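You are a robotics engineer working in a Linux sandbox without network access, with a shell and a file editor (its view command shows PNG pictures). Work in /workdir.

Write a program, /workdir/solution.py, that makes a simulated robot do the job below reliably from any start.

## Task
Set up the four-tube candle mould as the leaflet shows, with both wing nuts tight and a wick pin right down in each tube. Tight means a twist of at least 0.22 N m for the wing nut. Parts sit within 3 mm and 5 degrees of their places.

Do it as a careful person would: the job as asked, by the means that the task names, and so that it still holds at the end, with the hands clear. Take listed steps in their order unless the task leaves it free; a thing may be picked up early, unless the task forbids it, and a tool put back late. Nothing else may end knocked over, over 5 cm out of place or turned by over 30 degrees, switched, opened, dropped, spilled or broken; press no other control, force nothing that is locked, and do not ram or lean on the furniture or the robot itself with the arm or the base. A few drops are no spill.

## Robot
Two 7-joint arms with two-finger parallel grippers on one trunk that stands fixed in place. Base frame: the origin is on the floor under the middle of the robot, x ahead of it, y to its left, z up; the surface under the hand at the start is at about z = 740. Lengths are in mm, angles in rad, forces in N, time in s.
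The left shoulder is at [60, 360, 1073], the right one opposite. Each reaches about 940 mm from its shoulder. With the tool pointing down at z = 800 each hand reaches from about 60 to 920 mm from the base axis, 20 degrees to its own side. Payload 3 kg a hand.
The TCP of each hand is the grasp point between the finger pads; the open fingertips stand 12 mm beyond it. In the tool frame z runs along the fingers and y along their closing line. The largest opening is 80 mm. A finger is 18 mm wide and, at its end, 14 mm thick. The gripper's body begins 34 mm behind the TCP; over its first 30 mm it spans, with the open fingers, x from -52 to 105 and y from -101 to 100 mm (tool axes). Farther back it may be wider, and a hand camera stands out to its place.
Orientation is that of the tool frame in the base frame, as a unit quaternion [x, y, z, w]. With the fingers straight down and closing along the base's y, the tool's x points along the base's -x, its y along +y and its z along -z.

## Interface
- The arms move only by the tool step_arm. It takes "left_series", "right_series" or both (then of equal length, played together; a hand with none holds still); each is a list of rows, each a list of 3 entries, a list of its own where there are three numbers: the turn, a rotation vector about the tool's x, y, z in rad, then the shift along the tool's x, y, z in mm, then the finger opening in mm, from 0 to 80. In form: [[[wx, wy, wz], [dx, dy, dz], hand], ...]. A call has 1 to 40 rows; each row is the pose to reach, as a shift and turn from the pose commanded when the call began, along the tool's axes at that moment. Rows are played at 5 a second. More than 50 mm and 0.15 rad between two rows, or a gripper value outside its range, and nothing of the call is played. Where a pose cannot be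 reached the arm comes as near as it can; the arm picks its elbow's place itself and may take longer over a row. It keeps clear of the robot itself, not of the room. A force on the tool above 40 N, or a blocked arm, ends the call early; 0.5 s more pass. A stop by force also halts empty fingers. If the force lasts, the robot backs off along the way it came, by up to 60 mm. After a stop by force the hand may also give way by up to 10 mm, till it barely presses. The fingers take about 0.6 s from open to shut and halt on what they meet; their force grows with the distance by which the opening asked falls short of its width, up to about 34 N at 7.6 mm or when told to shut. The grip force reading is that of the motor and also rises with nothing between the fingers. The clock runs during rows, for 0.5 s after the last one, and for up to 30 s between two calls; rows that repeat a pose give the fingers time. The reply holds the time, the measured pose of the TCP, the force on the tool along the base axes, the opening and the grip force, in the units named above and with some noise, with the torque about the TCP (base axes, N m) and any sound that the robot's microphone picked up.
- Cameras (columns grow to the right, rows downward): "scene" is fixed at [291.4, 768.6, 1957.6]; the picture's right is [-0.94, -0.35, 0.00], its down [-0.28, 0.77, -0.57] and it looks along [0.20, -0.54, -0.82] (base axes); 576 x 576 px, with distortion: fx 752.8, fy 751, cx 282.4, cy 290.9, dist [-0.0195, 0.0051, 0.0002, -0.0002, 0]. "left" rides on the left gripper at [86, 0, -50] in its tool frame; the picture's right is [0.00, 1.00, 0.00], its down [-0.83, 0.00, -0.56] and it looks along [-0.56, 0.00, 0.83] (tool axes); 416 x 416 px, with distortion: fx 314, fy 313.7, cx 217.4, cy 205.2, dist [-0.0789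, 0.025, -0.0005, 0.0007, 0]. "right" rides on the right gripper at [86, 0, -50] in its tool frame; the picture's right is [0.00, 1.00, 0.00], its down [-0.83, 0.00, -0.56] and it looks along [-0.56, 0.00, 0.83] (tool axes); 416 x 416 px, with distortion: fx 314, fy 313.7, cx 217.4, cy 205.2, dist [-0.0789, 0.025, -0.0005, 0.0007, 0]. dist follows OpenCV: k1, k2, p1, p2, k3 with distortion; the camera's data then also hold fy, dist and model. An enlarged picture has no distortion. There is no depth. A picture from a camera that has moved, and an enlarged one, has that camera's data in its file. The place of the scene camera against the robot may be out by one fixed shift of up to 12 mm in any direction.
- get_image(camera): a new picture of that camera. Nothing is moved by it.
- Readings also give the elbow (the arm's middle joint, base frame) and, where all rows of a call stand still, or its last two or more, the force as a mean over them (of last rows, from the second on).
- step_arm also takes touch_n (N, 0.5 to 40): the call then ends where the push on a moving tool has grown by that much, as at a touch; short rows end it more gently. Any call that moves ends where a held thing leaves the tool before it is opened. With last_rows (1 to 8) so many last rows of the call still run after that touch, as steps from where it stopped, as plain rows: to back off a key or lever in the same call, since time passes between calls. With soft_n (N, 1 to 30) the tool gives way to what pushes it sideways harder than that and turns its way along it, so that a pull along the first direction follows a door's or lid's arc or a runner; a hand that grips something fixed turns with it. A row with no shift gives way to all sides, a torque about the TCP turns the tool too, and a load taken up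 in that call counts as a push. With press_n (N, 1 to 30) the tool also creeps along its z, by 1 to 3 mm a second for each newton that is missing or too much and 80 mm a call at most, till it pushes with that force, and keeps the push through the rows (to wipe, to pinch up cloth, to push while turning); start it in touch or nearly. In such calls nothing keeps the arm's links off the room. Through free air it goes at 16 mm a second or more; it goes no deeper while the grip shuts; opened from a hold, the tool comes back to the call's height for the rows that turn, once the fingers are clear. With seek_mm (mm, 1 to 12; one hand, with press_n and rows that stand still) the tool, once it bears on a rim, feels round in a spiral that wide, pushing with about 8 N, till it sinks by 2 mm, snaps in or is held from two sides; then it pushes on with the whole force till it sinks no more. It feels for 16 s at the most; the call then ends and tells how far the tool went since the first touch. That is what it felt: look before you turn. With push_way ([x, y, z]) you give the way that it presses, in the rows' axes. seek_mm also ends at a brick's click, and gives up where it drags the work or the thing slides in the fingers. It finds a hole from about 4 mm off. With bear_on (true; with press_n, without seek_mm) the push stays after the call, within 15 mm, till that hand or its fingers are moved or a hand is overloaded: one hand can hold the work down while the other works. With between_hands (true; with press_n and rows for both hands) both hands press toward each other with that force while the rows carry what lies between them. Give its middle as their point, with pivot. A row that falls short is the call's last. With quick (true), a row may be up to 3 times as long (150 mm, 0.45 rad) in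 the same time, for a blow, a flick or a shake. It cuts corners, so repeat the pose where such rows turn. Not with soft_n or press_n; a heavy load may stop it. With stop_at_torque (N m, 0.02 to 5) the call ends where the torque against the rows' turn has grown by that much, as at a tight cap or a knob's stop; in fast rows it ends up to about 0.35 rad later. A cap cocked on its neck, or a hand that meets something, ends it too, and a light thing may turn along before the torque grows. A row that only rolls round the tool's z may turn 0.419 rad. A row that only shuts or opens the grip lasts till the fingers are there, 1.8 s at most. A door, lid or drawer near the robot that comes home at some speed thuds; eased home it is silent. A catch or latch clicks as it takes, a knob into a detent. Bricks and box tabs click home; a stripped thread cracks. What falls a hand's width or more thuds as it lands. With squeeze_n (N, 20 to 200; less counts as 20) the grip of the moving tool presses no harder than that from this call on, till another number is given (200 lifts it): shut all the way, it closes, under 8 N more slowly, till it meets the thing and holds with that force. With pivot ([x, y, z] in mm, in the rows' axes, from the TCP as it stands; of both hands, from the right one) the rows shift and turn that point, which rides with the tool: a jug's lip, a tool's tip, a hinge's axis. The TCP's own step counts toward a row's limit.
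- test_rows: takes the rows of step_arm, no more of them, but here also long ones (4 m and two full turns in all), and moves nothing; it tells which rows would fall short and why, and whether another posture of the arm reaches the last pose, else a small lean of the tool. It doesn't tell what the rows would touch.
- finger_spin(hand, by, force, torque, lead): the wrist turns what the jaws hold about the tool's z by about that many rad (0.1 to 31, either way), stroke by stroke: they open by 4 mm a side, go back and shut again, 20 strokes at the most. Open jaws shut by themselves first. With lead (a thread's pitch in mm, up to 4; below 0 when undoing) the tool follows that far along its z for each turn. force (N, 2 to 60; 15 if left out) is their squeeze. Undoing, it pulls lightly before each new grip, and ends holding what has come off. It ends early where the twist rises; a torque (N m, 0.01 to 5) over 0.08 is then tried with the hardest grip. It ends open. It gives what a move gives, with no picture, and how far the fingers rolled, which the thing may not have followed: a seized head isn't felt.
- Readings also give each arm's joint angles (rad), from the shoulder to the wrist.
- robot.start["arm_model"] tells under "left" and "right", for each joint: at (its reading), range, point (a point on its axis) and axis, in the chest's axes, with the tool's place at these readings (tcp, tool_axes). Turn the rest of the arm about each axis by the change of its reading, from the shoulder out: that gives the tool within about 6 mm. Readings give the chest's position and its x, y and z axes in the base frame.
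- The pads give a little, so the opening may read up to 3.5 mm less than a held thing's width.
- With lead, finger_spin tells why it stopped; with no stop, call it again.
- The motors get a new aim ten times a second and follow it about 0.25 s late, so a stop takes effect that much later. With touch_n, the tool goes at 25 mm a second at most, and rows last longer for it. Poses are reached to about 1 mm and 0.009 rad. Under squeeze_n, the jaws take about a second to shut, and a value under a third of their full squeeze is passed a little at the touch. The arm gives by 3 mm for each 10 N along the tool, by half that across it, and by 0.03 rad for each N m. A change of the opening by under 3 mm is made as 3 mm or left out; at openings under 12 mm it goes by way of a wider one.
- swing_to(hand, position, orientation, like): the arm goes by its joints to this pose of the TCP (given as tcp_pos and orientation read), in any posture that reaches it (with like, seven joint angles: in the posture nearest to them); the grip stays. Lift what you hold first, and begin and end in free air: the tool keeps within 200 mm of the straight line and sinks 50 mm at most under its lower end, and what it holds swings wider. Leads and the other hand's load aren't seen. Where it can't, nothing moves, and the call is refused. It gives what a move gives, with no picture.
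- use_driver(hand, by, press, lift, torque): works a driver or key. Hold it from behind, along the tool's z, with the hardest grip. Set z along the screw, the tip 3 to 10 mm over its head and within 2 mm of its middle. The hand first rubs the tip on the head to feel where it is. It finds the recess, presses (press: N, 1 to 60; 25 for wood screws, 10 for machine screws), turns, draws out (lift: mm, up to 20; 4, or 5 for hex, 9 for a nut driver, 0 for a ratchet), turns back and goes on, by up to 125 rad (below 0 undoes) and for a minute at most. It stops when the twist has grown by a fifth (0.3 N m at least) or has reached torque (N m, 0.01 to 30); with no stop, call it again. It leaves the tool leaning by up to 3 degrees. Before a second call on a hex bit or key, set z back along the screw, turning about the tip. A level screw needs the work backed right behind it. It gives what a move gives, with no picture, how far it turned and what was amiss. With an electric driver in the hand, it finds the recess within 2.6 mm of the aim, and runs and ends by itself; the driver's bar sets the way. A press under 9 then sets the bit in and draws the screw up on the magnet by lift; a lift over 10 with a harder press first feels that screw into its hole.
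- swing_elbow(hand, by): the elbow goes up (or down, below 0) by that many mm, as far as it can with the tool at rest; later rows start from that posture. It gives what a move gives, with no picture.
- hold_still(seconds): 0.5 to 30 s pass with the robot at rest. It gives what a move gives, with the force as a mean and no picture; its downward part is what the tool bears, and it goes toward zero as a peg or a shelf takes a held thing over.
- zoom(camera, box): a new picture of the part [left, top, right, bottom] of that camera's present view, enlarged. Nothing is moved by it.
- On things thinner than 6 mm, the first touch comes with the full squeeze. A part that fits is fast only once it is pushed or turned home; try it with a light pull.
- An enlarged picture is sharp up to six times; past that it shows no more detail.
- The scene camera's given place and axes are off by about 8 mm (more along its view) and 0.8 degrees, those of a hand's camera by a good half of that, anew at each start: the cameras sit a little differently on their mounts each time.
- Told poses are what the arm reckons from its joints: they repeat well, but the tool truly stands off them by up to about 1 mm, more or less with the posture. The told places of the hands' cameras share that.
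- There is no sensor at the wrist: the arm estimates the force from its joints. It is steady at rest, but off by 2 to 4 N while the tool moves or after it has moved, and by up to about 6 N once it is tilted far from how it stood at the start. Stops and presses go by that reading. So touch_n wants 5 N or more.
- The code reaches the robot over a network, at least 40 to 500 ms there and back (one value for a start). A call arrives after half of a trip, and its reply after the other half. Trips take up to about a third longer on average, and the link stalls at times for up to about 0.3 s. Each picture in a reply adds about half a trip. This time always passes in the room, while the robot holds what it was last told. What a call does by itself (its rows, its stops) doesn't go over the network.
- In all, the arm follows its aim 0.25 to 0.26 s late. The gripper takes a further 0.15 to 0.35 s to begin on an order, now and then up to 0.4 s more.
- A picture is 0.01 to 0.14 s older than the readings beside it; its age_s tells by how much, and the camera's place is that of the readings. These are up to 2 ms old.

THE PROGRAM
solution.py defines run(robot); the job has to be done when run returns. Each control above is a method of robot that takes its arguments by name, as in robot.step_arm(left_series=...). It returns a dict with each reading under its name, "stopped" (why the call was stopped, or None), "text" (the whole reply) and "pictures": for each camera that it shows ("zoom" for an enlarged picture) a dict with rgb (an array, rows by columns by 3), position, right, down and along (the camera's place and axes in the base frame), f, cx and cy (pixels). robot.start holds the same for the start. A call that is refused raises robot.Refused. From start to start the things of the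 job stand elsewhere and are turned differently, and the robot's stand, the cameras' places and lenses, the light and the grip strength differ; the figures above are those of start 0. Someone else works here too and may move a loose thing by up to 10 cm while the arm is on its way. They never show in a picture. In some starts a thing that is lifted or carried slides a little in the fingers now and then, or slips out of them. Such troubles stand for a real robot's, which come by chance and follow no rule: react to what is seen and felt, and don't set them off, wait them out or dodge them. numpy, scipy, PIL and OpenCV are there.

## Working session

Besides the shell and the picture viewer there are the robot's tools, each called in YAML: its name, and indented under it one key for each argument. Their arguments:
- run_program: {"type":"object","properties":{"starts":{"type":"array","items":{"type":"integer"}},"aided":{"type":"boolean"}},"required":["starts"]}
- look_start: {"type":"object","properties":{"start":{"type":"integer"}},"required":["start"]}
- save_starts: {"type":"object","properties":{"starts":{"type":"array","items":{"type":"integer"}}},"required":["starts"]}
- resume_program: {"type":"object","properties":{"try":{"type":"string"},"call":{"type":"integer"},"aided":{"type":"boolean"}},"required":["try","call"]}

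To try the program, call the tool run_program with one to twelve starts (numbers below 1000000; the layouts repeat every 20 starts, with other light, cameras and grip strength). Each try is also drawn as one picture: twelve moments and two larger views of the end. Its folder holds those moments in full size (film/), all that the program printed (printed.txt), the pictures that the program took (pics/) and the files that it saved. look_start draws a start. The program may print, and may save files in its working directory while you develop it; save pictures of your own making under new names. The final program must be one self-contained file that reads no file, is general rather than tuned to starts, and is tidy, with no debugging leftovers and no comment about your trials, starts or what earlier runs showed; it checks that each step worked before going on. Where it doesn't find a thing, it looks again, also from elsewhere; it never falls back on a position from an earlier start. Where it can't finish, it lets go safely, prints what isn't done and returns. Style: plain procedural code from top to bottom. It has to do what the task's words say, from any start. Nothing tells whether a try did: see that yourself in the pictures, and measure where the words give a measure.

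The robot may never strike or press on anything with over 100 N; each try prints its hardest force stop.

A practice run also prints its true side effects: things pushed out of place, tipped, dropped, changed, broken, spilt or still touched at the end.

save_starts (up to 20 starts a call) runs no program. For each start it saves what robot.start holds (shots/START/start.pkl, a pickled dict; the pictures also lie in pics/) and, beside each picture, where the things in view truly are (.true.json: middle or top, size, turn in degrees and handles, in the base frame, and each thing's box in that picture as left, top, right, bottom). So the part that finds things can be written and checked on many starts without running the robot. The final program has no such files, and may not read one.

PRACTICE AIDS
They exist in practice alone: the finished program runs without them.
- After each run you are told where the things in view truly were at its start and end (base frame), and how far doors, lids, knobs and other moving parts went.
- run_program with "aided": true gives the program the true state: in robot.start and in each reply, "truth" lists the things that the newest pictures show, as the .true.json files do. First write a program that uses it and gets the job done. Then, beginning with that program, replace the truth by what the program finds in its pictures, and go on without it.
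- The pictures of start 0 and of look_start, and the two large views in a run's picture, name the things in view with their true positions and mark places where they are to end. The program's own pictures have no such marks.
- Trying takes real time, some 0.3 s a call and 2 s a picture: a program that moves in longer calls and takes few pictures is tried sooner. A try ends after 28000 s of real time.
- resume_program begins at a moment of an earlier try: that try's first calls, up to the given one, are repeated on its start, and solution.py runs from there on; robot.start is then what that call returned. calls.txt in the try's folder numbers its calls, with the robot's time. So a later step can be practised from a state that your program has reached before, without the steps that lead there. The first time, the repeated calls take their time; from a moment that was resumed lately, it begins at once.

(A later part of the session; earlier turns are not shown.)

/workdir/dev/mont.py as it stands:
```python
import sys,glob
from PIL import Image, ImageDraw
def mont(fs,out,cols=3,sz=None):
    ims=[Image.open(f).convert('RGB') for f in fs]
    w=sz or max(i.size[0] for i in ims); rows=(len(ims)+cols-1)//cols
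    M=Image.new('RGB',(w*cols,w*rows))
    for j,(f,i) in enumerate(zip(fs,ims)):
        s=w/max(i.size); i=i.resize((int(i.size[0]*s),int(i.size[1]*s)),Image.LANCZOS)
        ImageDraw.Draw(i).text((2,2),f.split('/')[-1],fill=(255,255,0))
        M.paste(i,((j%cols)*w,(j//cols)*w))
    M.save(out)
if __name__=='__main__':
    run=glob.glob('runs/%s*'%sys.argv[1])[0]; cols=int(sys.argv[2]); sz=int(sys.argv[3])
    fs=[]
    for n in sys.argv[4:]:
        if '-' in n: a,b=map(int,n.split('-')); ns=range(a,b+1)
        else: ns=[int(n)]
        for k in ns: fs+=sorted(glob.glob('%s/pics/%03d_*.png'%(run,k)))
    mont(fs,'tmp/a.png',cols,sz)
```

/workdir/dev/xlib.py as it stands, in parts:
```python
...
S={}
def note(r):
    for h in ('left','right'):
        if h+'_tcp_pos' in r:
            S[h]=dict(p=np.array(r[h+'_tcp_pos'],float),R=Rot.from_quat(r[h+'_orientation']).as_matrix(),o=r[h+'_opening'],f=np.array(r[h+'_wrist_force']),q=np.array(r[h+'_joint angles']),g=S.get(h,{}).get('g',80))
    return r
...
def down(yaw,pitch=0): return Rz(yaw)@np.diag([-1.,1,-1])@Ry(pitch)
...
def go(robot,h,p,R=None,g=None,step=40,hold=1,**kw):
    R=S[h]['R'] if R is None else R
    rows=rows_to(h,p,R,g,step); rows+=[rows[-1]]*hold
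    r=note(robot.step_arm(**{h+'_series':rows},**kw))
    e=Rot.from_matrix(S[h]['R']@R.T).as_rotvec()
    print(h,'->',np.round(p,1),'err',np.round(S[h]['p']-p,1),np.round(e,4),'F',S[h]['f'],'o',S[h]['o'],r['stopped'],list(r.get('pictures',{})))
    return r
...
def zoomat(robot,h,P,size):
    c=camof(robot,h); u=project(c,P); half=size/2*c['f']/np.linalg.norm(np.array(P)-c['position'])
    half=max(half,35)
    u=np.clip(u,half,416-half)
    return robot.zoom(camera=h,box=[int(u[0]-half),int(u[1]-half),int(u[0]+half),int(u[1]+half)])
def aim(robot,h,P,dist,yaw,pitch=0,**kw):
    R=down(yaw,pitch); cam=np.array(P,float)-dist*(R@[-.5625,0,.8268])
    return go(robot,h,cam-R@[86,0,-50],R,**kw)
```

View /workdir/tmp/a.png

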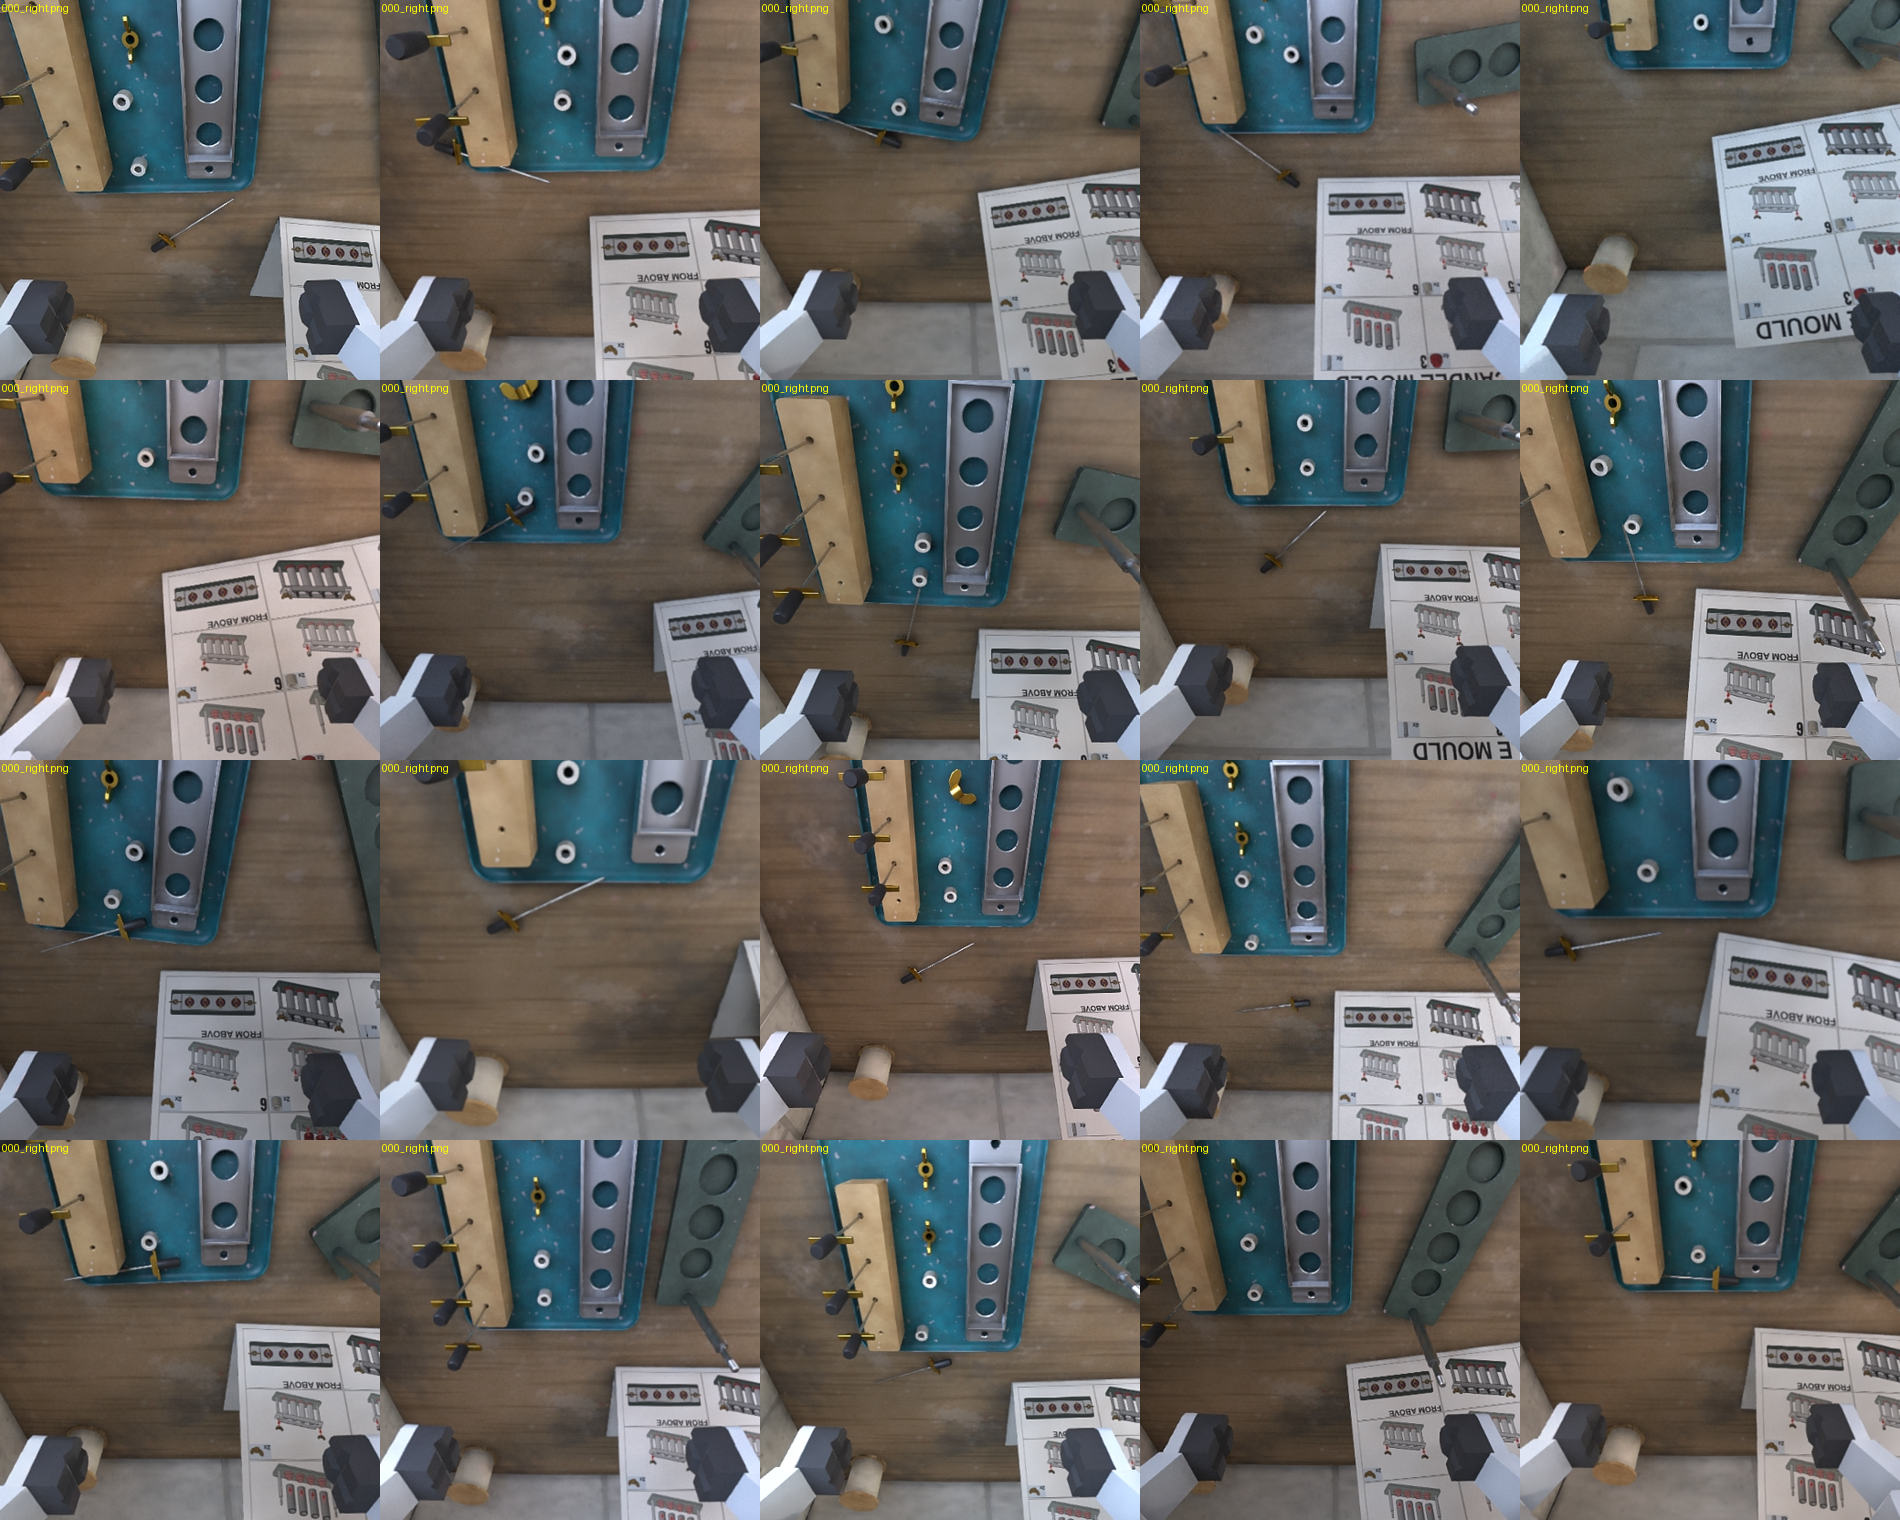

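```bash
cd /workdir; ls . dev runs; cat runs/004_start4/pics/016_zoom.json; echo; cat runs/004_start4/pics/015_right.json; echo; python3 -c "
import pickle,numpy as np
for s in range(20):
    st=pickle.load(open(f'shots/{s}/start.pkl','rb'))
    print(s,[(round(st['pictures'][c]['f']),st['pictures'][c]['cx'],st['pictures'][c]['cy'],st['pictures'][c]['dist'][:2],st['pictures'][c]['rgb'].shape[0]) for c in ('left','right')], np.round(np.array(st['pictures']['left']['position'])-st['left_tcp_pos'],1), st['pictures']['left']['along'])
"
```

```text
.:
dev
layouts.txt
pics
runs
shots
solution.py
start0
tmp

dev:
mont.py
xlib.py

runs:
002_start1
003_start10
004_start4
{"position": [416.5, -206.6, 1113.0], "right": [0.8635, 0.5043, -0.0033], "down": [0.4778, -0.8158, 0.3257], "along": [0.1615, -0.2828, -0.9455], "f": 1653.3, "cx": 218.5, "cy": -289.5, "age_s": 0.081}
{"position": [416.5, -206.6, 1113.0], "right": [0.8637, 0.504, -0.0037], "down": [0.4775, -0.816, 0.3257], "along": [0.1612, -0.2831, -0.9455], "f": 314.0, "cx": 217.4, "cy": 205.2, "fy": 313.7, "dist": [-0.0789, 0.025, -0.0005, 0.0007, 0], "model": "radial", "age_s": 0.061}
0 [(314, 217.4, 205.2, array([-0.0789,  0.025 ]), 416), (314, 217.4, 205.2, array([-0.0789,  0.025 ]), 416)] [-86.3  -0.7  51.3] [ 5.625e-01  7.000e-04 -8.269e-01]
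1 [(314, 217.4, 205.2, array([-0.0789,  0.025 ]), 416), (314, 217.4, 205.2, array([-0.0789,  0.025 ]), 416)] [-86.4  -0.7  51.6] [ 0.5631 -0.0009 -0.8264]
2 [(314, 217.4, 205.2, array([-0.0789,  0.025 ]), 416), (314, 217.4, 205.2, array([-0.0789,  0.025 ]), 416)] [-86.1  -0.6  51.3] [ 5.617e-01  1.000e-04 -8.274e-01]
3 [(314, 217.4, 205.2, array([-0.0789,  0.025 ]), 416), (314, 217.4, 205.2, array([-0.0789,  0.025 ]), 416)] [-86.1  -1.   51.2] [ 0.5619 -0.001  -0.8272]
4 [(314, 217.4, 205.2, array([-0.0789,  0.025 ]), 416), (314, 217.4, 205.2, array([-0.0789,  0.025 ]), 416)] [-86.1  -1.   51.5] [ 0.5624  0.     -0.8269]
5 [(314, 217.4, 205.2, array([-0.0789,  0.025 ]), 416), (314, 217.4, 205.2, array([-0.0789,  0.025 ]), 416)] [-86.4  -0.8  51.6] [ 5.630e-01 -6.000e-04 -8.265e-01]
6 [(314, 217.4, 205.2, array([-0.0789,  0.025 ]), 416), (314, 217.4, 205.2, array([-0.0789,  0.025 ]), 416)] [-85.   -0.9  49.3] [ 0.5647  0.0012 -0.8253]
7 [(314, 217.4, 205.2, array([-0.0789,  0.025 ]), 416), (314, 217.4, 205.2, array([-0.0789,  0.025 ]), 416)] [-86.3  -0.7  51.3] [ 0.5629 -0.     -0.8266]
8 [(314, 217.4, 205.2, array([-0.0789,  0.025 ]), 416), (314, 217.4, 205.2, array([-0.0789,  0.025 ]), 416)] [-86.2  -0.8  51.2] [ 0.5644 -0.0015 -0.8255]
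9 [(314, 217.4, 205.2, array([-0.0789,  0.025 ]), 416), (314, 217.4, 205.2, array([-0.0789,  0.025 ]), 416)] [-86.3  -0.9  51.2] [ 0.5609  0.0016 -0.828 ]
10 [(314, 217.4, 205.2, array([-0.0789,  0.025 ]), 416), (314, 217.4, 205.2, array([-0.0789,  0.025 ]), 416)] [-86.1  -0.8  51.4] [ 0.5636 -0.001  -0.8261]
11 [(314, 217.4, 205.2, array([-0.0789,  0.025 ]), 416), (314, 217.4, 205.2, array([-0.0789,  0.025 ]), 416)] [-86.2  -1.3  51.3] [ 0.5616  0.     -0.8274]
12 [(314, 217.4, 205.2, array([-0.0789,  0.025 ]), 416), (314, 217.4, 205.2, array([-0.0789,  0.025 ]), 416)] [-86.4  -1.   51.4] [ 0.5613  0.0009 -0.8276]
13 [(314, 217.4, 205.2, array([-0.0789,  0.025 ]), 416), (314, 217.4, 205.2, array([-0.0789,  0.025 ]), 416)] [-85.9  -1.1  51.4] [ 5.643e-01  6.000e-04 -8.255e-01]
14 [(314, 217.4, 205.2, array([-0.0789,  0.025 ]), 416), (314, 217.4, 205.2, array([-0.0789,  0.025 ]), 416)] [-86.1  -0.7  51.3] [ 5.615e-01  2.000e-04 -8.275e-01]
15 [(314, 217.4, 205.2, array([-0.0789,  0.025 ]), 416), (314, 217.4, 205.2, array([-0.0789,  0.025 ]), 416)] [-86.1  -0.8  51.4] [ 5.608e-01 -2.000e-04 -8.280e-01]
16 [(314, 217.4, 205.2, array([-0.0789,  0.025 ]), 416), (314, 217.4, 205.2, array([-0.0789,  0.025 ]), 416)] [-86.3  -1.   51.5] [ 0.5614  0.0009 -0.8276]
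17 [(314, 217.4, 205.2, array([-0.0789,  0.025 ]), 416), (314, 217.4, 205.2, array([-0.0789,  0.025 ]), 416)] [-86.4  -1.   50.8] [ 5.651e-01  2.000e-04 -8.250e-01]
18 [(314, 217.4, 205.2, array([-0.0789,  0.025 ]), 416), (314, 217.4, 205.2, array([-0.0789,  0.025 ]), 416)] [-86.   -0.6  51.4] [ 0.5632  0.0011 -0.8263]
19 [(314, 217.4, 205.2, array([-0.0789,  0.025 ]), 416), (314, 217.4, 205.2, array([-0.0789,  0.025 ]), 416)] [-86.2  -0.8  51.3] [ 5.614e-01 -5.000e-04 -8.275e-01]
```

```bash
cd /workdir; cat >> dev/xlib.py <<'E'
LOG=[]
def snap(robot,h,tag='',box=None):
    r=robot.get_image(camera=h); c=dict(r['pictures'][h]); c.update(hand=h,tag=tag,tcp=S[h]['p'].copy(),R=S[h]['R'].copy(),q=S[h]['q'].copy(),o=S[h]['o']); LOG.append(c); return c
def zsnap(robot,h,P,size,tag=''):
    r=zoomat(robot,h,P,size); c=dict(r['pictures']['zoom']); c.update(hand=h,tag=tag,tcp=S[h]['p'].copy(),R=S[h]['R'].copy(),q=S[h]['q'].copy(),o=S[h]['o']); LOG.append(c); return c
def dump(name): pickle.dump(LOG,open(name,'wb'))
def things(robot,name): return [t for t in robot.start['truth'] if t['name']==name]
E
cat dev/xlib.py > solution.py; cat >> solution.py <<'E'
def run(robot):
    note(robot.start)
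    print(type(robot.start['truth']), str(robot.start['truth'])[:300])
    go(robot,'left',[450,450,1100],down(0))
    C=np.array([470,-250,744.])
    for yaw,pitch,d in [(0,30,400),(0,5,380),(-50,20,380),(-100,25,380),(-150,30,380),(-150,10,380),(-190,34,380),(-100,45,360),(0,34,300),(50,20,380),(90,30,380)]:
        aim(robot,'right',C,d,yaw,pitch,hold=2); snap(robot,'right','tray')
        zsnap(robot,'right',[453,-207,750],300,'trough')
        if (yaw,pitch) in [(0,30),(-100,25),(-150,10),(90,30),(0,5)]:
            zsnap(robot,'right',[453+110,-207,755],80,'trough end')
            zsnap(robot,'right',[503,-283,752],50,'spacer')
            zsnap(robot,'right',[365,-283,752],80,'nut')
            zsnap(robot,'right',[498,-352,880],80,'pin')
    F=np.array([480,19,756.]); a=np.array([np.cos(np.radians(-40)),np.sin(np.radians(-40)),0])
    for yaw,pitch,d in [(50,30,380),(50,10,380),(0,34,380),(-40,20,380),(-90,30,380),(-130,20,380)]:
        aim(robot,'right',F+[0,0,40],d,yaw,pitch,hold=2); snap(robot,'right','frame')
        zsnap(robot,'right',F,300,'frame')
        zsnap(robot,'right',F+a*50,110,'recess')
        zsnap(robot,'right',F+a*120+[0,0,130],60,'stud')
    go(robot,'right',[500,-150,1050],down(0))
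    go(robot,'right',[500,-60,1000],down(90))
    aim(robot,'left',[500,-60,1060],380,-90,-50,hold=2); snap(robot,'left','hand'); zsnap(robot,'left',[500,-60,1060],260,'hand')
    go(robot,'right',[500,-60,1000],down(0),hold=2);snap(robot,'left','hand'); zsnap(robot,'left',[500,-60,1060],260,'hand'); zsnap(robot,'left',[500,-60,1020],100,'hand')
    go(robot,'right',[500,-60,1000],down(-90),hold=2);snap(robot,'left','hand'); zsnap(robot,'left',[500,-60,1060],260,'hand')
    go(robot,'right',[500,-60,1000],down(-90),g=0,hold=4);zsnap(robot,'left',[500,-60,1020],100,'hand')
    dump('geo4.pkl')
E
```

```text
(no output)
```

run_program:
  starts: [4]
  aided: true

```text
start 4: the program ran to its end; ended at 68 s after 98 calls; force stops 0; side effects: none; picture: runs/005_start4/film.png
truly, at the start (base frame, mm): mould frame middle [480.0, 19.0, 821.0], turned -40.0 degrees; tip former middle [333.0, 373.0, 759.0], turned -88.0 degrees; mould tube middle [486.0, 352.0, 799.0], turned -32.0 degrees; wick pin middle [396.0, -353.0, 826.0], turned -90.0 degrees; tip former middle [369.0, 294.0, 759.0], turned -17.0 degrees; mould tube middle [475.0, 292.0, 799.0], turned -88.0 degrees; wick pin middle [448.0, -354.0, 826.0], turned -90.0 degrees; tip former middle [394.0, 411.0, 759.0], turned 82.0 degrees; mould tube middle [546.0, 356.0, 799.0], turned -133.0 degrees; wick pin middle [498.0, -352.0, 826.0], turned -90.0 degrees; tip former middle [495.0, 419.0, 759.0], turned 138.0 degrees; mould tube middle [545.0, 294.0, 799.0], turned -88.0 degrees; wick pin middle [552.0, -354.0, 826.0], turned -90.0 degrees; pouring trough middle [453.0, -207.0, 756.0], turned 0.0 degrees; spacer middle [503.0, -283.0, 752.0], turned -90.0 degrees; spacer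 middle [555.0, -271.0, 752.0], turned 38.0 degrees
truly, at the end (base frame, mm): mould frame middle [480.0, 19.0, 821.0], turned -40.0 degrees; tip former middle [333.0, 373.0, 759.0], turned -88.0 degrees; mould tube middle [486.0, 352.0, 799.0], turned -32.0 degrees; wick pin middle [396.0, -353.0, 826.0], turned -90.0 degrees; tip former middle [369.0, 294.0, 759.0], turned -17.0 degrees; mould tube middle [475.0, 292.0, 799.0], turned -88.0 degrees; wick pin middle [448.0, -354.0, 826.0], turned -90.0 degrees; tip former middle [394.0, 411.0, 759.0], turned 82.0 degrees; mould tube middle [546.0, 356.0, 799.0], turned -133.0 degrees; wick pin middle [498.0, -352.0, 826.0], turned -90.0 degrees; tip former middle [495.0, 419.0, 759.0], turned 138.0 degrees; mould tube middle [545.0, 294.0, 799.0], turned -88.0 degrees; wick pin middle [552.0, -354.0, 826.0], turned -90.0 degrees; pouring trough middle [453.0, -207.0, 756.0], turned 0.0 degrees; spacer middle [503.0, -283.0, 752.0], turned -90.0 degrees; spacer middle [555.0, -271.0, 752.0], turned 38.0 degrees
056.6] err [-0.6 -0.1  0.3] [0.     0.0003 0.    ] F [0.6 1.  0.5] o 80.0 None []
right -> [ 365.8 -250.  1018.3] err [ 0.2  0.3 -0.5] [-0.0003  0.0008 -0.006 ] F [ 0.5 -0.4  0.2] o 80.0 None []
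right -> [ 450.9 -227.3 1035.9] err [0.5 0.4 0.3] [0.0031 0.0019 0.0044] F [-1.2  0.5 -0.1] o 80.0 None []
right -> [ 470.7 -245.9 1037.4] err [-0.6 -0.2  0.4] [-0.006  -0.005  -0.0036] F [ 0.2  0.2 -1.3] o 80.0 None []
right -> [ 451.4 -260.7 1036.7] err [ 0.2  0.2 -0.2] [0.0066 0.0012 0.0062] F [ 0.4 -0.7 -1.3] o 80.0 None []
right -> [ 539.2 -210.  1026.4] err [ 0.1 -0.6 -0.3] [-0.0009  0.0003 -0.004 ] F [ 0.1 -0.3 -1.3] o 80.0 None []
right -> [ 428.8 -242.7 1034.5] err [102.2  28.6  -7.6] [-0.0777  0.3949  0.6462] F [-0.2 -0.9 -1.1] o 80.0 None []
right -> [ 453.9 -341.3 1001.5] err [-0.1  0.4 -0.4] [ 0.0059 -0.0002 -0.0001] F [ 0.4  0.8 -1.9] o 80.0 None []
right -> [ 512.1 -250.   954.5] err [ 0.2 -0.8 -0.2] [-0.0012 -0.0005 -0.0038] F [-1.1  2.6  1. ] o 80.0 None []
right -> [ 450.9 -272.7 1035.9] err [ 0.5  0.3 -0. ] [0.0021 0.0026 0.0014] F [0.  0.5 0.1] o 80.0 None []
right -> [ 470.  -228.5 1036.7] err [-0.3 -0.2 -0.7] [ 0.0031 -0.0058  0.0001] F [0.8 0.1 0.7] o 80.0 None []
right -> [ 493.8   35.4 1088.7] err [-0.2  0.2 -1. ] [-0.0051  0.0057  0.0043] F [-0.7  1.8  1.5] o 80.0 None []
right -> [ 428.6  -42.2 1078.4] err [-0.1  0.4 -0.5] [-0.0023 -0.0013 -0.0044] F [0.4 1.3 0.1] o 80.0 None []
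right -> [ 521.8   19.  1086.5] err [-0.   0.4  0. ] [-0.0013 -0.0005  0.0025] F [-0.2  1.5  0.9] o 80.0 None []
right -> [ 457.3   38.1 1087.9] err [ 0.1 -0.4  1.3] [ 0.0007 -0.0005 -0.0027] F [-1.4  0.9  0.2] o 80.0 None []
right -> [ 480.    -2.5 1088.7] err [-0.2 -0.2 -0.5] [ 0.0058 -0.0004  0.0014] F [ 0.4  0.3 -1.1] o 80.0 None []
right -> [ 499.1   41.7 1087.9] err [-2.8 -7.7 -0.8] [ 0.0274 -0.0122  0.115 ] F [-0.5 -0.9 -1.3] o 80.0 None []
right -> [ 500 -150 1050] err [0.5 0.  0.2] [-0.006 -0.002  0.002] F [ 0.   1.5 -0.6] o 80.0 None []
right -> [ 500  -60 1000] err [-0.4  1.   0.8] [0.0057 0.0028 0.    ] F [ 0.5 -0.3  0.2] o 80.0 None []
left -> [ 500.   224.5 1132. ] err [-0.1  0.   0.3] [0.001  0.0025 0.002 ] F [-1.1  1.3  1.5] o 80.0 None []
right -> [ 500  -60 1000] err [-0.1  0.1 -0.3] [ 0.002 -0.002  0.006] F [0.9 0.1 0.1] o 80.0 None []
right -> [ 500  -60 1000] err [ 0.4 -0.3 -0.2] [-0.0042  0.0014 -0.0028] F [ 0.9 -0.2  0.5] o 80.0 None []
right -> [ 500  -60 1000] err [-0.8 -0.1 -0.2] [ 0.0028  0.     -0.0014] F [ 0.9 -0.3  0.7] o 0.0 None []
```

```bash
cd /workdir; ls runs/005_start4 . ; head -5 runs/005_start4/printed.txt | cut -c1-400; ls runs/005_start4/pics/*.png | tail -10; python3 - <<'E'
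import sys,glob; sys.path.insert(0,'dev')
from mont import mont
fs=sorted(glob.glob('runs/005_start4/pics/*.png'))[-8:]
mont(fs,'tmp/a.png',4,416)
E
```

```text
.:
dev
layouts.txt
pics
runs
shots
solution.py
start0
tmp

runs/005_start4:
calls.txt
film
film.png
geo4.pkl
pics
printed.txt
solution.py
<class 'list'> [{'name': 'mould frame', 'centre': [480.0, 19.0, 821.0], 'size': [280.0, 85.0, 163.0], 'yaw': -40.0, 'tilt': 0, 'foot_top_z': [740.0, 903.0]}, {'name': 'tip former', 'centre': [333.0, 373.0, 759.0], 'size': [40.0, 40.0, 30.0], 'yaw': -88.0, 'tilt': 0, 'foot_top_z': [744.0, 774.0]}, {'name': 'mould t
left -> [ 450  450 1100] err [-0.1 -0.6  0.2] [0. 0. 0.] F [ 1.4 -0.8  0. ] o 80.0 None []
right -> [ 490.  -250.  1056.6] err [-0.6 -0.1  0.3] [0.     0.0003 0.    ] F [0.6 1.  0.5] o 80.0 None []
right -> [ 365.8 -250.  1018.3] err [ 0.2  0.3 -0.5] [-0.0003  0.0008 -0.006 ] F [ 0.5 -0.4  0.2] o 80.0 None []
right -> [ 450.9 -227.3 1035.9] err [0.5 0.4 0.3] [0.0031 0.0019 0.0044] F [-1.2  0.5 -0.1] o 80.0 None []
runs/005_start4/pics/091_zoom.png
runs/005_start4/pics/092_zoom.png
runs/005_start4/pics/097_left.png
runs/005_start4/pics/098_zoom.png
runs/005_start4/pics/101_left.png
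runs/005_start4/pics/102_zoom.png
runs/005_start4/pics/103_zoom.png
runs/005_start4/pics/105_left.png
runs/005_start4/pics/106_zoom.png
runs/005_start4/pics/109_zoom.png
```

View /workdir/tmp/a.png

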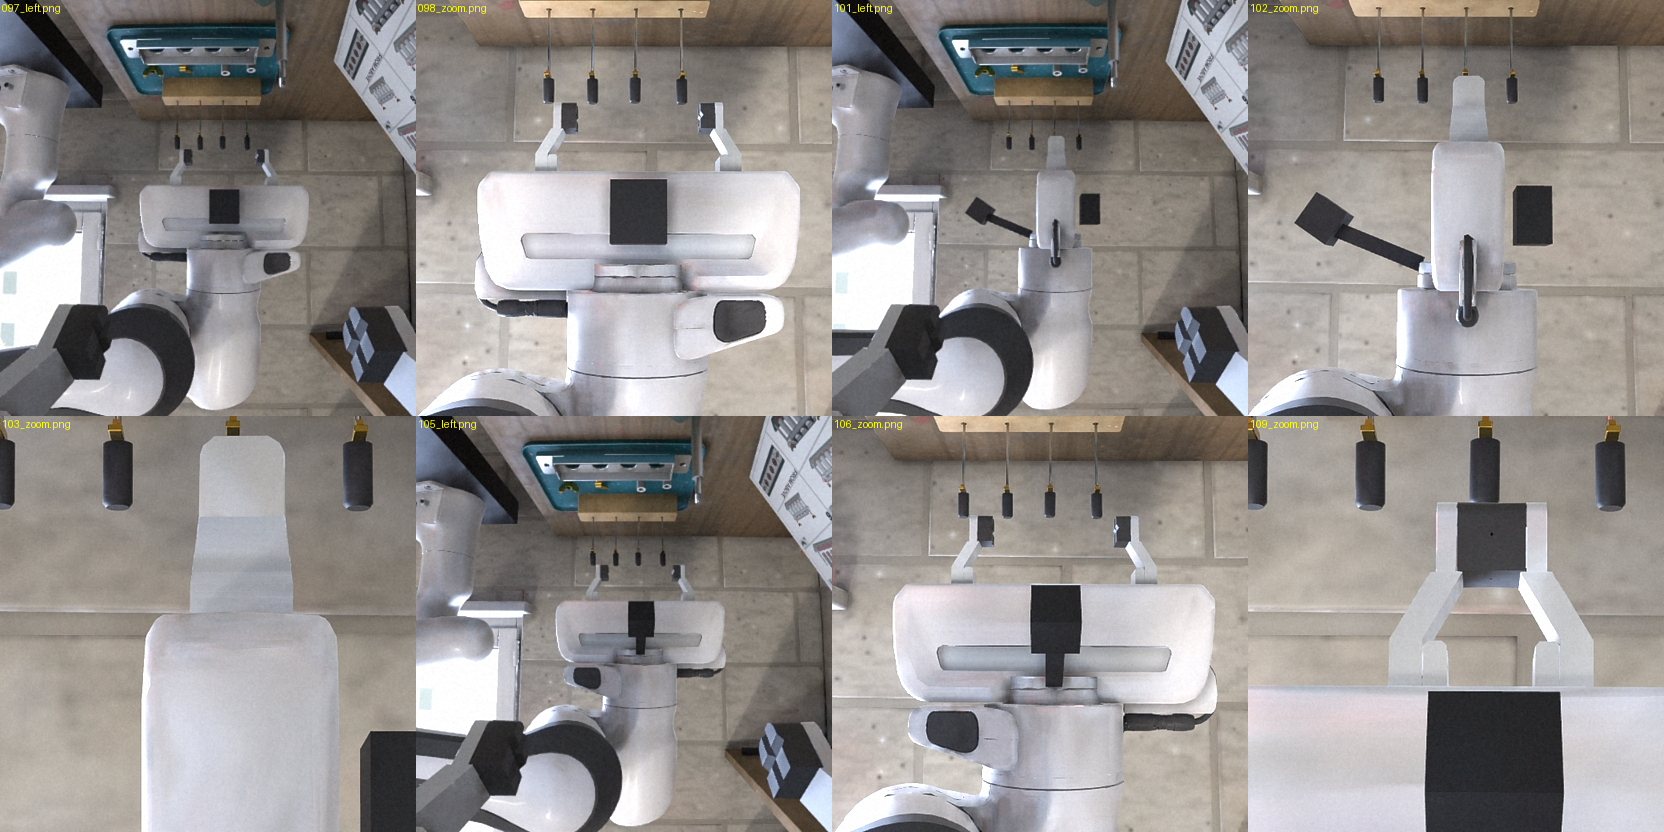

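```bash
cd /workdir; cat > dev/ba0.py <<'E'
import pickle,numpy as np,cv2,sys
from scipy.spatial.transform import Rotation as Rot
np.set_printoptions(precision=3,suppress=True,linewidth=200)
L=pickle.load(open('runs/005_start4/geo4.pkl','rb'))
for c in L:
    if 'dist' in c:
        Rc=np.array([c['right'],c['down'],c['along']]).T
        print(c['hand'],c['tag'],c['R'].T@(c['position']-c['tcp']),np.degrees(Rot.from_matrix(c['R'].T@Rc@np.array([[0,1,0],[-.8268,0,-.5625],[-.5625,0,.8268]])).as_rotvec()),c['q'],c['age_s'])
E
python3 dev/ba0.py; python3 - <<'E'
import sys,glob; sys.path.insert(0,'/workdir/dev')
from mont import mont
fs=sorted(glob.glob('/workdir/runs/005_start4/pics/*right.png'))[1:]
mont(fs,'/workdir/tmp/a.png',6,300)
E
```

```text
right tray [ 85.568   0.7   -51.154] [ 0.096 -0.044 -0.051] [0.112 0.023 0.091 2.037 0.099 1.597 0.18 ] 0.081
right tray [ 85.745   0.8   -51.26 ] [ 0.088 -0.031 -0.135] [ 0.176 -0.6    0.157  2.765  0.131  1.059  0.237] 0.088
right tray [ 85.834   0.489 -51.099] [ 0.044 -0.04  -0.118] [ 0.044 -0.269  0.154  2.438  0.377  1.176  0.873] 0.087
right tray [ 85.795   0.674 -51.225] [ 0.035 -0.067 -0.152] [-0.038 -0.391  0.183  2.608  0.637  0.88   1.477] 0.091
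right tray [ 85.951   0.475 -51.175] [ 0.003 -0.041 -0.117] [-0.356 -0.696  0.656  2.833  1.073  0.609  2.066] 0.077
right tray [ 85.662   0.597 -51.357] [-0.059  0.069 -0.085] [-1.344 -1.349  1.267  2.304  1.356  1.555  2.073] 0.083
right tray [ 86.087   0.799 -51.038] [ 0.035  0.024 -0.077] [-1.443 -1.723  1.161  2.342  1.571  1.868  2.07 ] 0.063
right tray [ 85.575   0.683 -50.98 ] [-0.022 -0.087 -0.04 ] [-1.686 -1.086  1.215  2.592  1.468  1.991  0.632] 0.078
right tray [ 85.592   0.432 -50.976] [ 0.072  0.024 -0.002] [-1.747 -1.087  1.625  1.939  0.853  1.885 -0.494] 0.061
right tray [ 86.055   0.499 -50.938] [ 0.075 -0.011 -0.076] [-1.194 -1.052  1.257  2.334  0.654  1.525 -1.267] 0.089
right tray [ 85.829   0.797 -51.204] [-0.008  0.152  0.016] [-1.028 -1.065  1.328  2.353  0.517  1.274 -1.686] 0.08
right frame [ 85.627   0.526 -51.06 ] [ 0.021  0.019 -0.008] [-1.58  -1.065  1.637  1.236  0.752  2.115 -0.663] 0.075
right frame [ 85.596   0.491 -51.041] [ 0.008  0.049 -0.088] [-0.998 -1.072  1.281  2.042  0.867  1.691 -0.852] 0.062
right frame [ 85.84    0.486 -51.17 ] [ 0.074 -0.004 -0.061] [-1.785 -1.007  1.693  1.243  1.087  2.234  0.157] 0.084
right frame [ 85.73    0.383 -50.733] [-0.032 -0.075 -0.049] [-1.227 -1.079  1.337  1.854  1.267  1.899  0.733] 0.085
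right frame [ 85.811   0.798 -50.82 ] [-0.019 -0.06  -0.022] [-1.107 -1.164  1.225  2.185  1.564  1.707  1.384] 0.083
right frame [ 85.67    0.525 -51.182] [ 0.003  0.031 -0.104] [-1.101 -1.374  1.223  2.091  1.56   1.593  2.072] 0.08
left hand [ 86.183  -0.832 -51.525] [0.02  0.    0.038] [ 0.764 -0.424 -0.681  2.405  0.698  1.077 -1.798] 0.092
left hand [ 86.171  -1.329 -51.476] [-0.12  -0.056 -0.095] [ 0.766 -0.424 -0.681  2.405  0.698  1.075 -1.798] 0.076
left hand [ 86.171  -1.329 -51.476] [-0.12  -0.056 -0.095] [ 0.766 -0.424 -0.681  2.403  0.7    1.075 -1.798] 0.079
```

View /workdir/tmp/a.png

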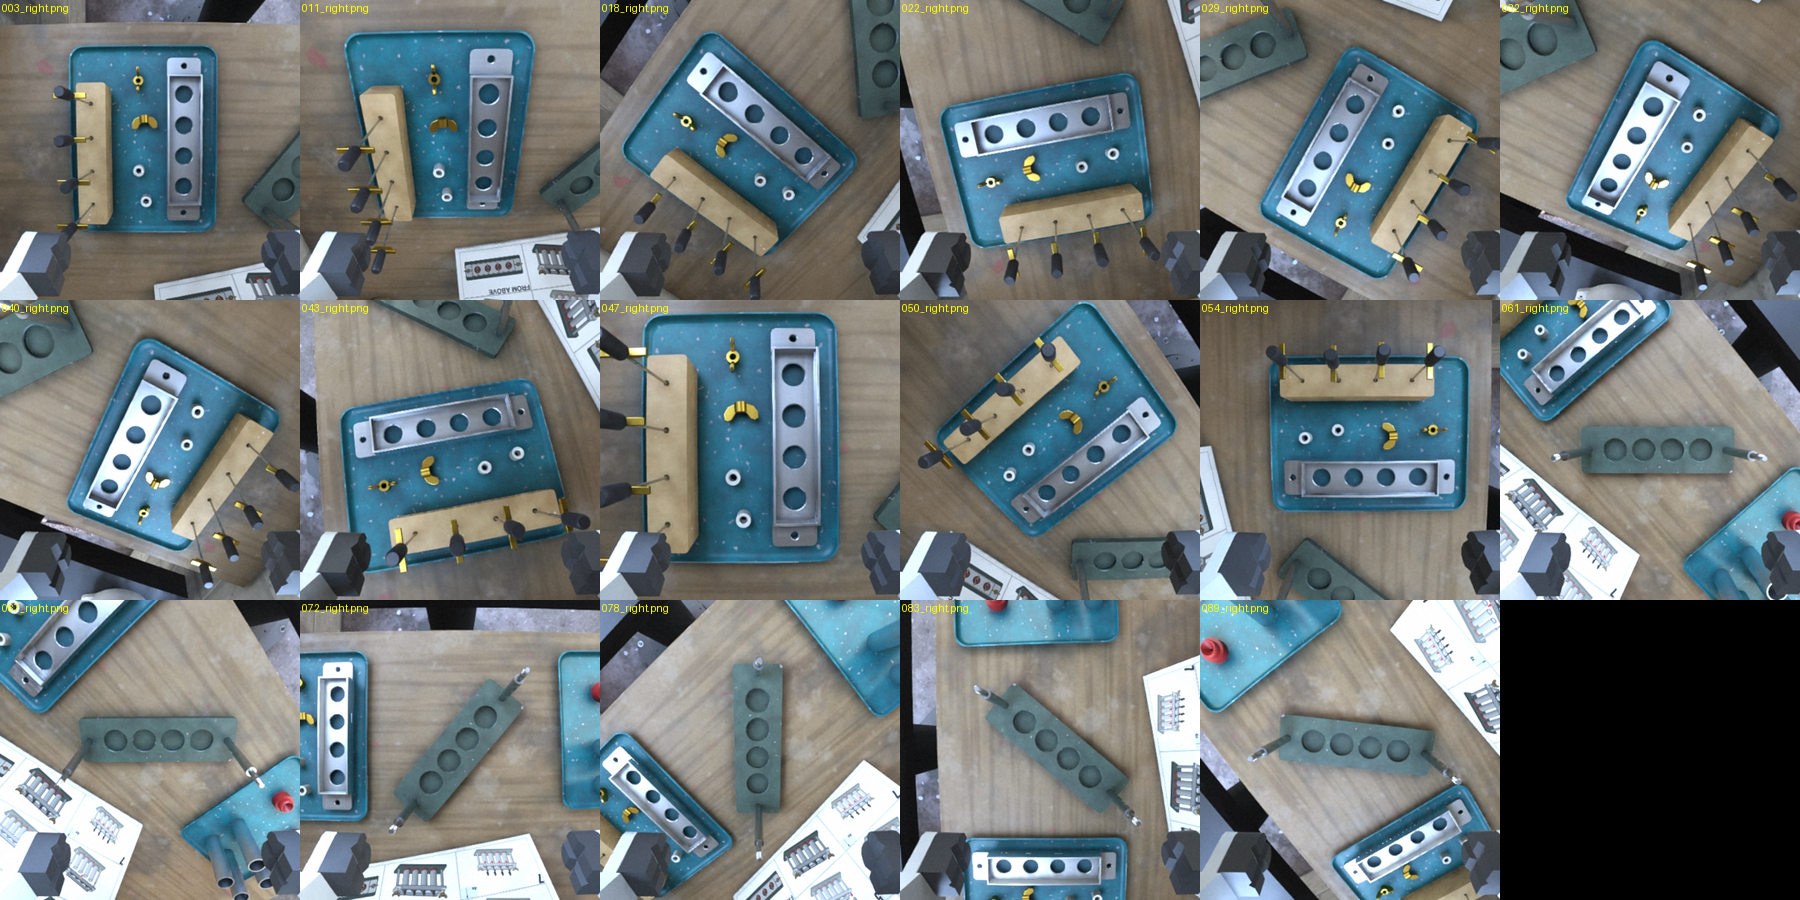

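```bash
cd /workdir; cat > dev/ba1.py <<'E'
import pickle,numpy as np,cv2,sys
from scipy.spatial.transform import Rotation as Rot
from scipy.optimize import least_squares
np.set_printoptions(precision=3,suppress=True,linewidth=200)
def mk(c,x=np.zeros(10),d=np.zeros(6)):
    R0=np.array([c['right'],c['down'],c['along']]).T
    u,_,vt=np.linalg.svd(R0); R0=u@vt
    R=Rot.from_rotvec(d[3:]/300).as_matrix()@R0@Rot.from_rotvec(x[3:6]/300).as_matrix()
    k=1+x[6]/300; 
    o=dict(c); o.update(P=c['position']+R0@x[:3]+d[:3],Rc=R,fx=c['f']*k,fyy=c.get('fy',c['f'])*k,cxx=c['cx']+x[7],cyy=c['cy']+x[8],D=np.array(c.get('dist',np.zeros(5)),float)+np.array([x[9]/100,0,0,0,0]))
    return o
def proj(c,P):
    d=(np.asarray(P,float)-c['P'])@c['Rc']; x=d[...,0]/d[...,2]; y=d[...,1]/d[...,2]
    k1,k2,p1,p2,k3=c['D']; r2=x*x+y*y; k=1+k1*r2+k2*r2*r2
    x,y=x*k+2*p1*x*y+p2*(r2+2*x*x),y*k+p1*(r2+2*y*y)+2*p2*x*y
    return np.stack([c['cxx']+c['fx']*x,c['cyy']+c['fyy']*y],-1)
def ray(c,u):
    K=np.array([[c['fx'],0,c['cxx']],[0,c['fyy'],c['cyy']],[0,0,1]])
    n=cv2.undistortPoints(np.asarray(u,float).reshape(-1,1,2),K,c['D']).reshape(-1,2)
    d=np.c_[n,np.ones(len(n))]@c['Rc'].T
    return d/np.linalg.norm(d,axis=1,keepdims=True)
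def ortho(c,x0,y0,n,s,z,m=None):
    X,Y=np.meshgrid(x0+s*np.arange(n),y0+s*np.arange(m or n)); u=proj(c,np.stack([X,Y,X*0+z],-1)).astype(np.float32)
    return cv2.remap(c['rgb'],u[...,0],u[...,1],cv2.INTER_CUBIC),u
def tracks(V,x,C,z,srch):
    cs=[mk(c,x) for c in V]; n=560; x0,y0=C[0]-280,C[1]-280
    O=[ortho(c,x0,y0,n,1,z) for c in cs]
    G=[cv2.cvtColor(o[0],cv2.COLOR_RGB2GRAY).astype(np.float32) for o in O]
    G=[cv2.GaussianBlur(g,(0,0),1)-cv2.GaussianBlur(g,(0,0),5) for g in G]
    M=[((o[1]>4).all(-1)&(o[1][...,0]<411)&(o[1][...,1]<300)).astype(np.uint8) for o in O]
    M=[cv2.erode(m,np.ones((25,25),np.uint8),borderValue=0) for m in M]
    g=np.clip(G[0],-8,8)
    pts=cv2.goodFeaturesToTrack(g,500,0.02,12,mask=M[0],blockSize=7).reshape(-1,2).astype(int)
    T=[];h=10
    for a,b in pts:
        if min(a,b)<h+srch+1 or max(a,b)>n-h-srch-2: continue
        t=G[0][b-h:b+h+1,a-h:a+h+1]; obs={0:proj(cs[0],[x0+a,y0+b,z])}
        for j in range(1,len(V)):
            if not M[j][b,a]: continue
            r=cv2.matchTemplate(G[j][b-h-srch:b+h+srch+1,a-h-srch:a+h+srch+1],t,cv2.TM_CCOEFF_NORMED)
            _,mx,_,(i,k)=cv2.minMaxLoc(r)
            if mx<0.85 or min(i,k)==0 or max(i,k)==2*srch: continue
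            w=r[k-1:k+2,i-1:i+2]; gx=(w[1,2]-w[1,0])/2; gy=(w[2,1]-w[0,1])/2
            H=np.array([[w[1,2]+w[1,0]-2*w[1,1],(w[2,2]+w[0,0]-w[0,2]-w[2,0])/4],[0,w[2,1]+w[0,1]-2*w[1,1]]]);H[1,0]=H[0,1]
            if np.linalg.eigvalsh(H)[1]>-0.04: continue
            dx,dy=-np.linalg.solve(H,[gx,gy])
            obs[j]=proj(cs[j],[x0+a+i-srch+dx,y0+b+k-srch+dy,z])
        if len(obs)>=3: T.append(obs)
    return T
def resid(V,T,x,D=None,ret=False):
    nV=len(V); U=np.full((len(T),nV,2),200.); W=np.zeros((len(T),nV))
    for i,o in enumerate(T):
        for j,u in o.items(): U[i,j]=u; W[i,j]=1
    def f(x,D=None,ret=False):
        cs=[mk(c,x,np.zeros(6) if D is None else D[j]) for j,c in enumerate(V)]
        d=np.stack([ray(c,U[:,j]) for j,c in enumerate(cs)],1); P=np.array([c['P'] for c in cs])
        A=(np.eye(3)-d[...,None]*d[...,None,:])*W[...,None,None]
        X=np.linalg.solve(A.sum(1),np.einsum('ijkl,jl->ik',A,P)[...,None])[...,0]
        e=np.stack([proj(c,X) for c in cs],1)-U
        return (X,e,W) if ret else e[W>0].ravel()
    return f
if __name__=='__main__':
    L=pickle.load(open('runs/005_start4/geo4.pkl','rb'))
    V=[c for c in L if 'dist' in c and c['tag']=='tray']
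    x=np.zeros(10)
    for srch in (20,4):
        T=tracks(V,x,[470,-250],744,srch); print(len(T),np.mean([len(t) for t in T]))
        f=resid(V,T,x)
        s=least_squares(lambda p:f(np.r_[p,np.zeros(4)]),x[:6],loss='cauchy',f_scale=.5); x=np.r_[s.x,np.zeros(4)]
        print(x,np.median(abs(s.fun)))
    X,e,W=f(x,ret=True); print(np.histogram(X[:,2],np.arange(736,750,.5)))
    print((e*W[...,None]).sum(0)/W.sum(0)[:,None])
    s=least_squares(f,x,loss='cauchy',f_scale=.5); print('intr',s.x,np.median(abs(s.fun)))
    nV=len(V)
    for nm,k in (('6',6),('10',10)):
        def g(p):
            D=p[k:].reshape(nV,6); xx=np.r_[p[:k],np.zeros(10-k)]
            return np.r_[f(xx,D),(D*[1,1,1,1,1,1]).ravel()*0.3]
        s=least_squares(g,np.r_[x[:k],np.zeros(nV*6)],loss='soft_l1',f_scale=.2); print(nm,s.x[:k],np.median(abs(s.fun)))
        D=s.x[k:].reshape(nV,6); xx=np.r_[s.x[:k],np.zeros(10-k)]
        X,e,W=f(xx,D,ret=True); print(np.histogram(X[:,2],np.arange(736,750,.5))[0])
        print(D)
E
python3 dev/ba1.py
```

```text
112 6.482142857142857
[-4.638 -0.781  9.685  2.819  1.555  0.671  0.     0.     0.     0.   ] 0.15476515592934703
103 6.029126213592233
[-4.562 -0.916  9.835  2.715  1.507  0.174  0.     0.     0.     0.   ] 0.1269877399617485
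(array([ 0,  0,  0,  1,  0,  1,  3,  7,  3,  2,  1,  0,  0,  1,  0,  7, 11,  4,  3,  3,  0,  5,  0,  0,  0,  3,  2]), array([736. , 736.5, 737. , 737.5, 738. , 738.5, 739. , 739.5, 740. , 740.5, 741. , 741.5, 742. , 742.5, 743. , 743.5, 744. , 744.5, 745. , 745.5, 746. , 746.5, 747. , 747.5, 748. , 748.5, 749. ,
       749.5]))
[[ 0.042 -0.071]
 [-0.372 -0.078]
 [ 0.123 -0.065]
 [-0.153  0.003]
 [ 0.23   0.135]
 [-0.113 -0.134]
 [-0.083  0.12 ]
 [ 0.04  -0.06 ]
 [ 0.138  0.011]
 [-0.185  0.12 ]
 [-0.018  0.032]]
intr [-4.503 -0.825 10.069  2.509  1.568  0.11  -0.095  0.116  0.302 -0.331] 0.1245815773525294
6 [-4.684 -0.795 11.252  2.987  1.578  1.344] 0.07026851969335723
[ 0  0  2  1  6  5  3  1  0  0  0  0  6 13  5  0  2  3  1  3  0  1  0  2  3  2  3]
[[-0.235  0.066  0.12   0.    -0.216 -0.019]
 [ 0.191 -0.387 -0.009  0.103  0.66  -0.427]
 [ 0.283  0.15  -0.021  0.056  0.202 -0.059]
 [-0.038 -0.022 -0.166 -0.035  0.155 -0.081]
 [-0.066 -0.278  0.047 -0.179  0.035  0.034]
 [ 0.149  0.187  0.037  0.152 -0.153  0.137]
 [-0.035  0.153  0.017  0.038  0.005  0.276]
 [-0.151 -0.03   0.191 -0.296 -0.147 -0.1  ]
 [ 0.028  0.024 -0.014  0.176 -0.08   0.029]
 [-0.054  0.118 -0.135 -0.145 -0.199  0.049]
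 [-0.055 -0.039 -0.066  0.143  0.006 -0.023]]
10 [-5.327 -0.829  9.519  2.607  1.385  1.324  3.113 -0.791  0.123 -0.229] 0.07061998477138332
[ 0  0  0  0  0  2  2  7  5  2  0  0  0  0  0 12 10  2  1  4  0  2  2  0  1  0  3]
[[-0.178  0.026  0.3   -0.033 -0.035 -0.012]
 [ 0.294 -0.113 -0.299 -0.058  0.206 -0.656]
 [ 0.262  0.177 -0.036 -0.06   0.121 -0.178]
 [-0.065  0.153 -0.18  -0.173  0.136 -0.167]
 [-0.026 -0.316  0.126 -0.102 -0.032  0.015]
 [ 0.022  0.156  0.005  0.002  0.01   0.12 ]
 [-0.154  0.144  0.022 -0.098  0.14   0.278]
 [-0.087 -0.226  0.197  0.283 -0.217  0.049]
 [-0.05   0.095  0.005  0.22   0.039  0.08 ]
 [ 0.038 -0.126 -0.179  0.096 -0.179  0.123]
 [-0.024  0.002  0.037 -0.042  0.024  0.028]]
```

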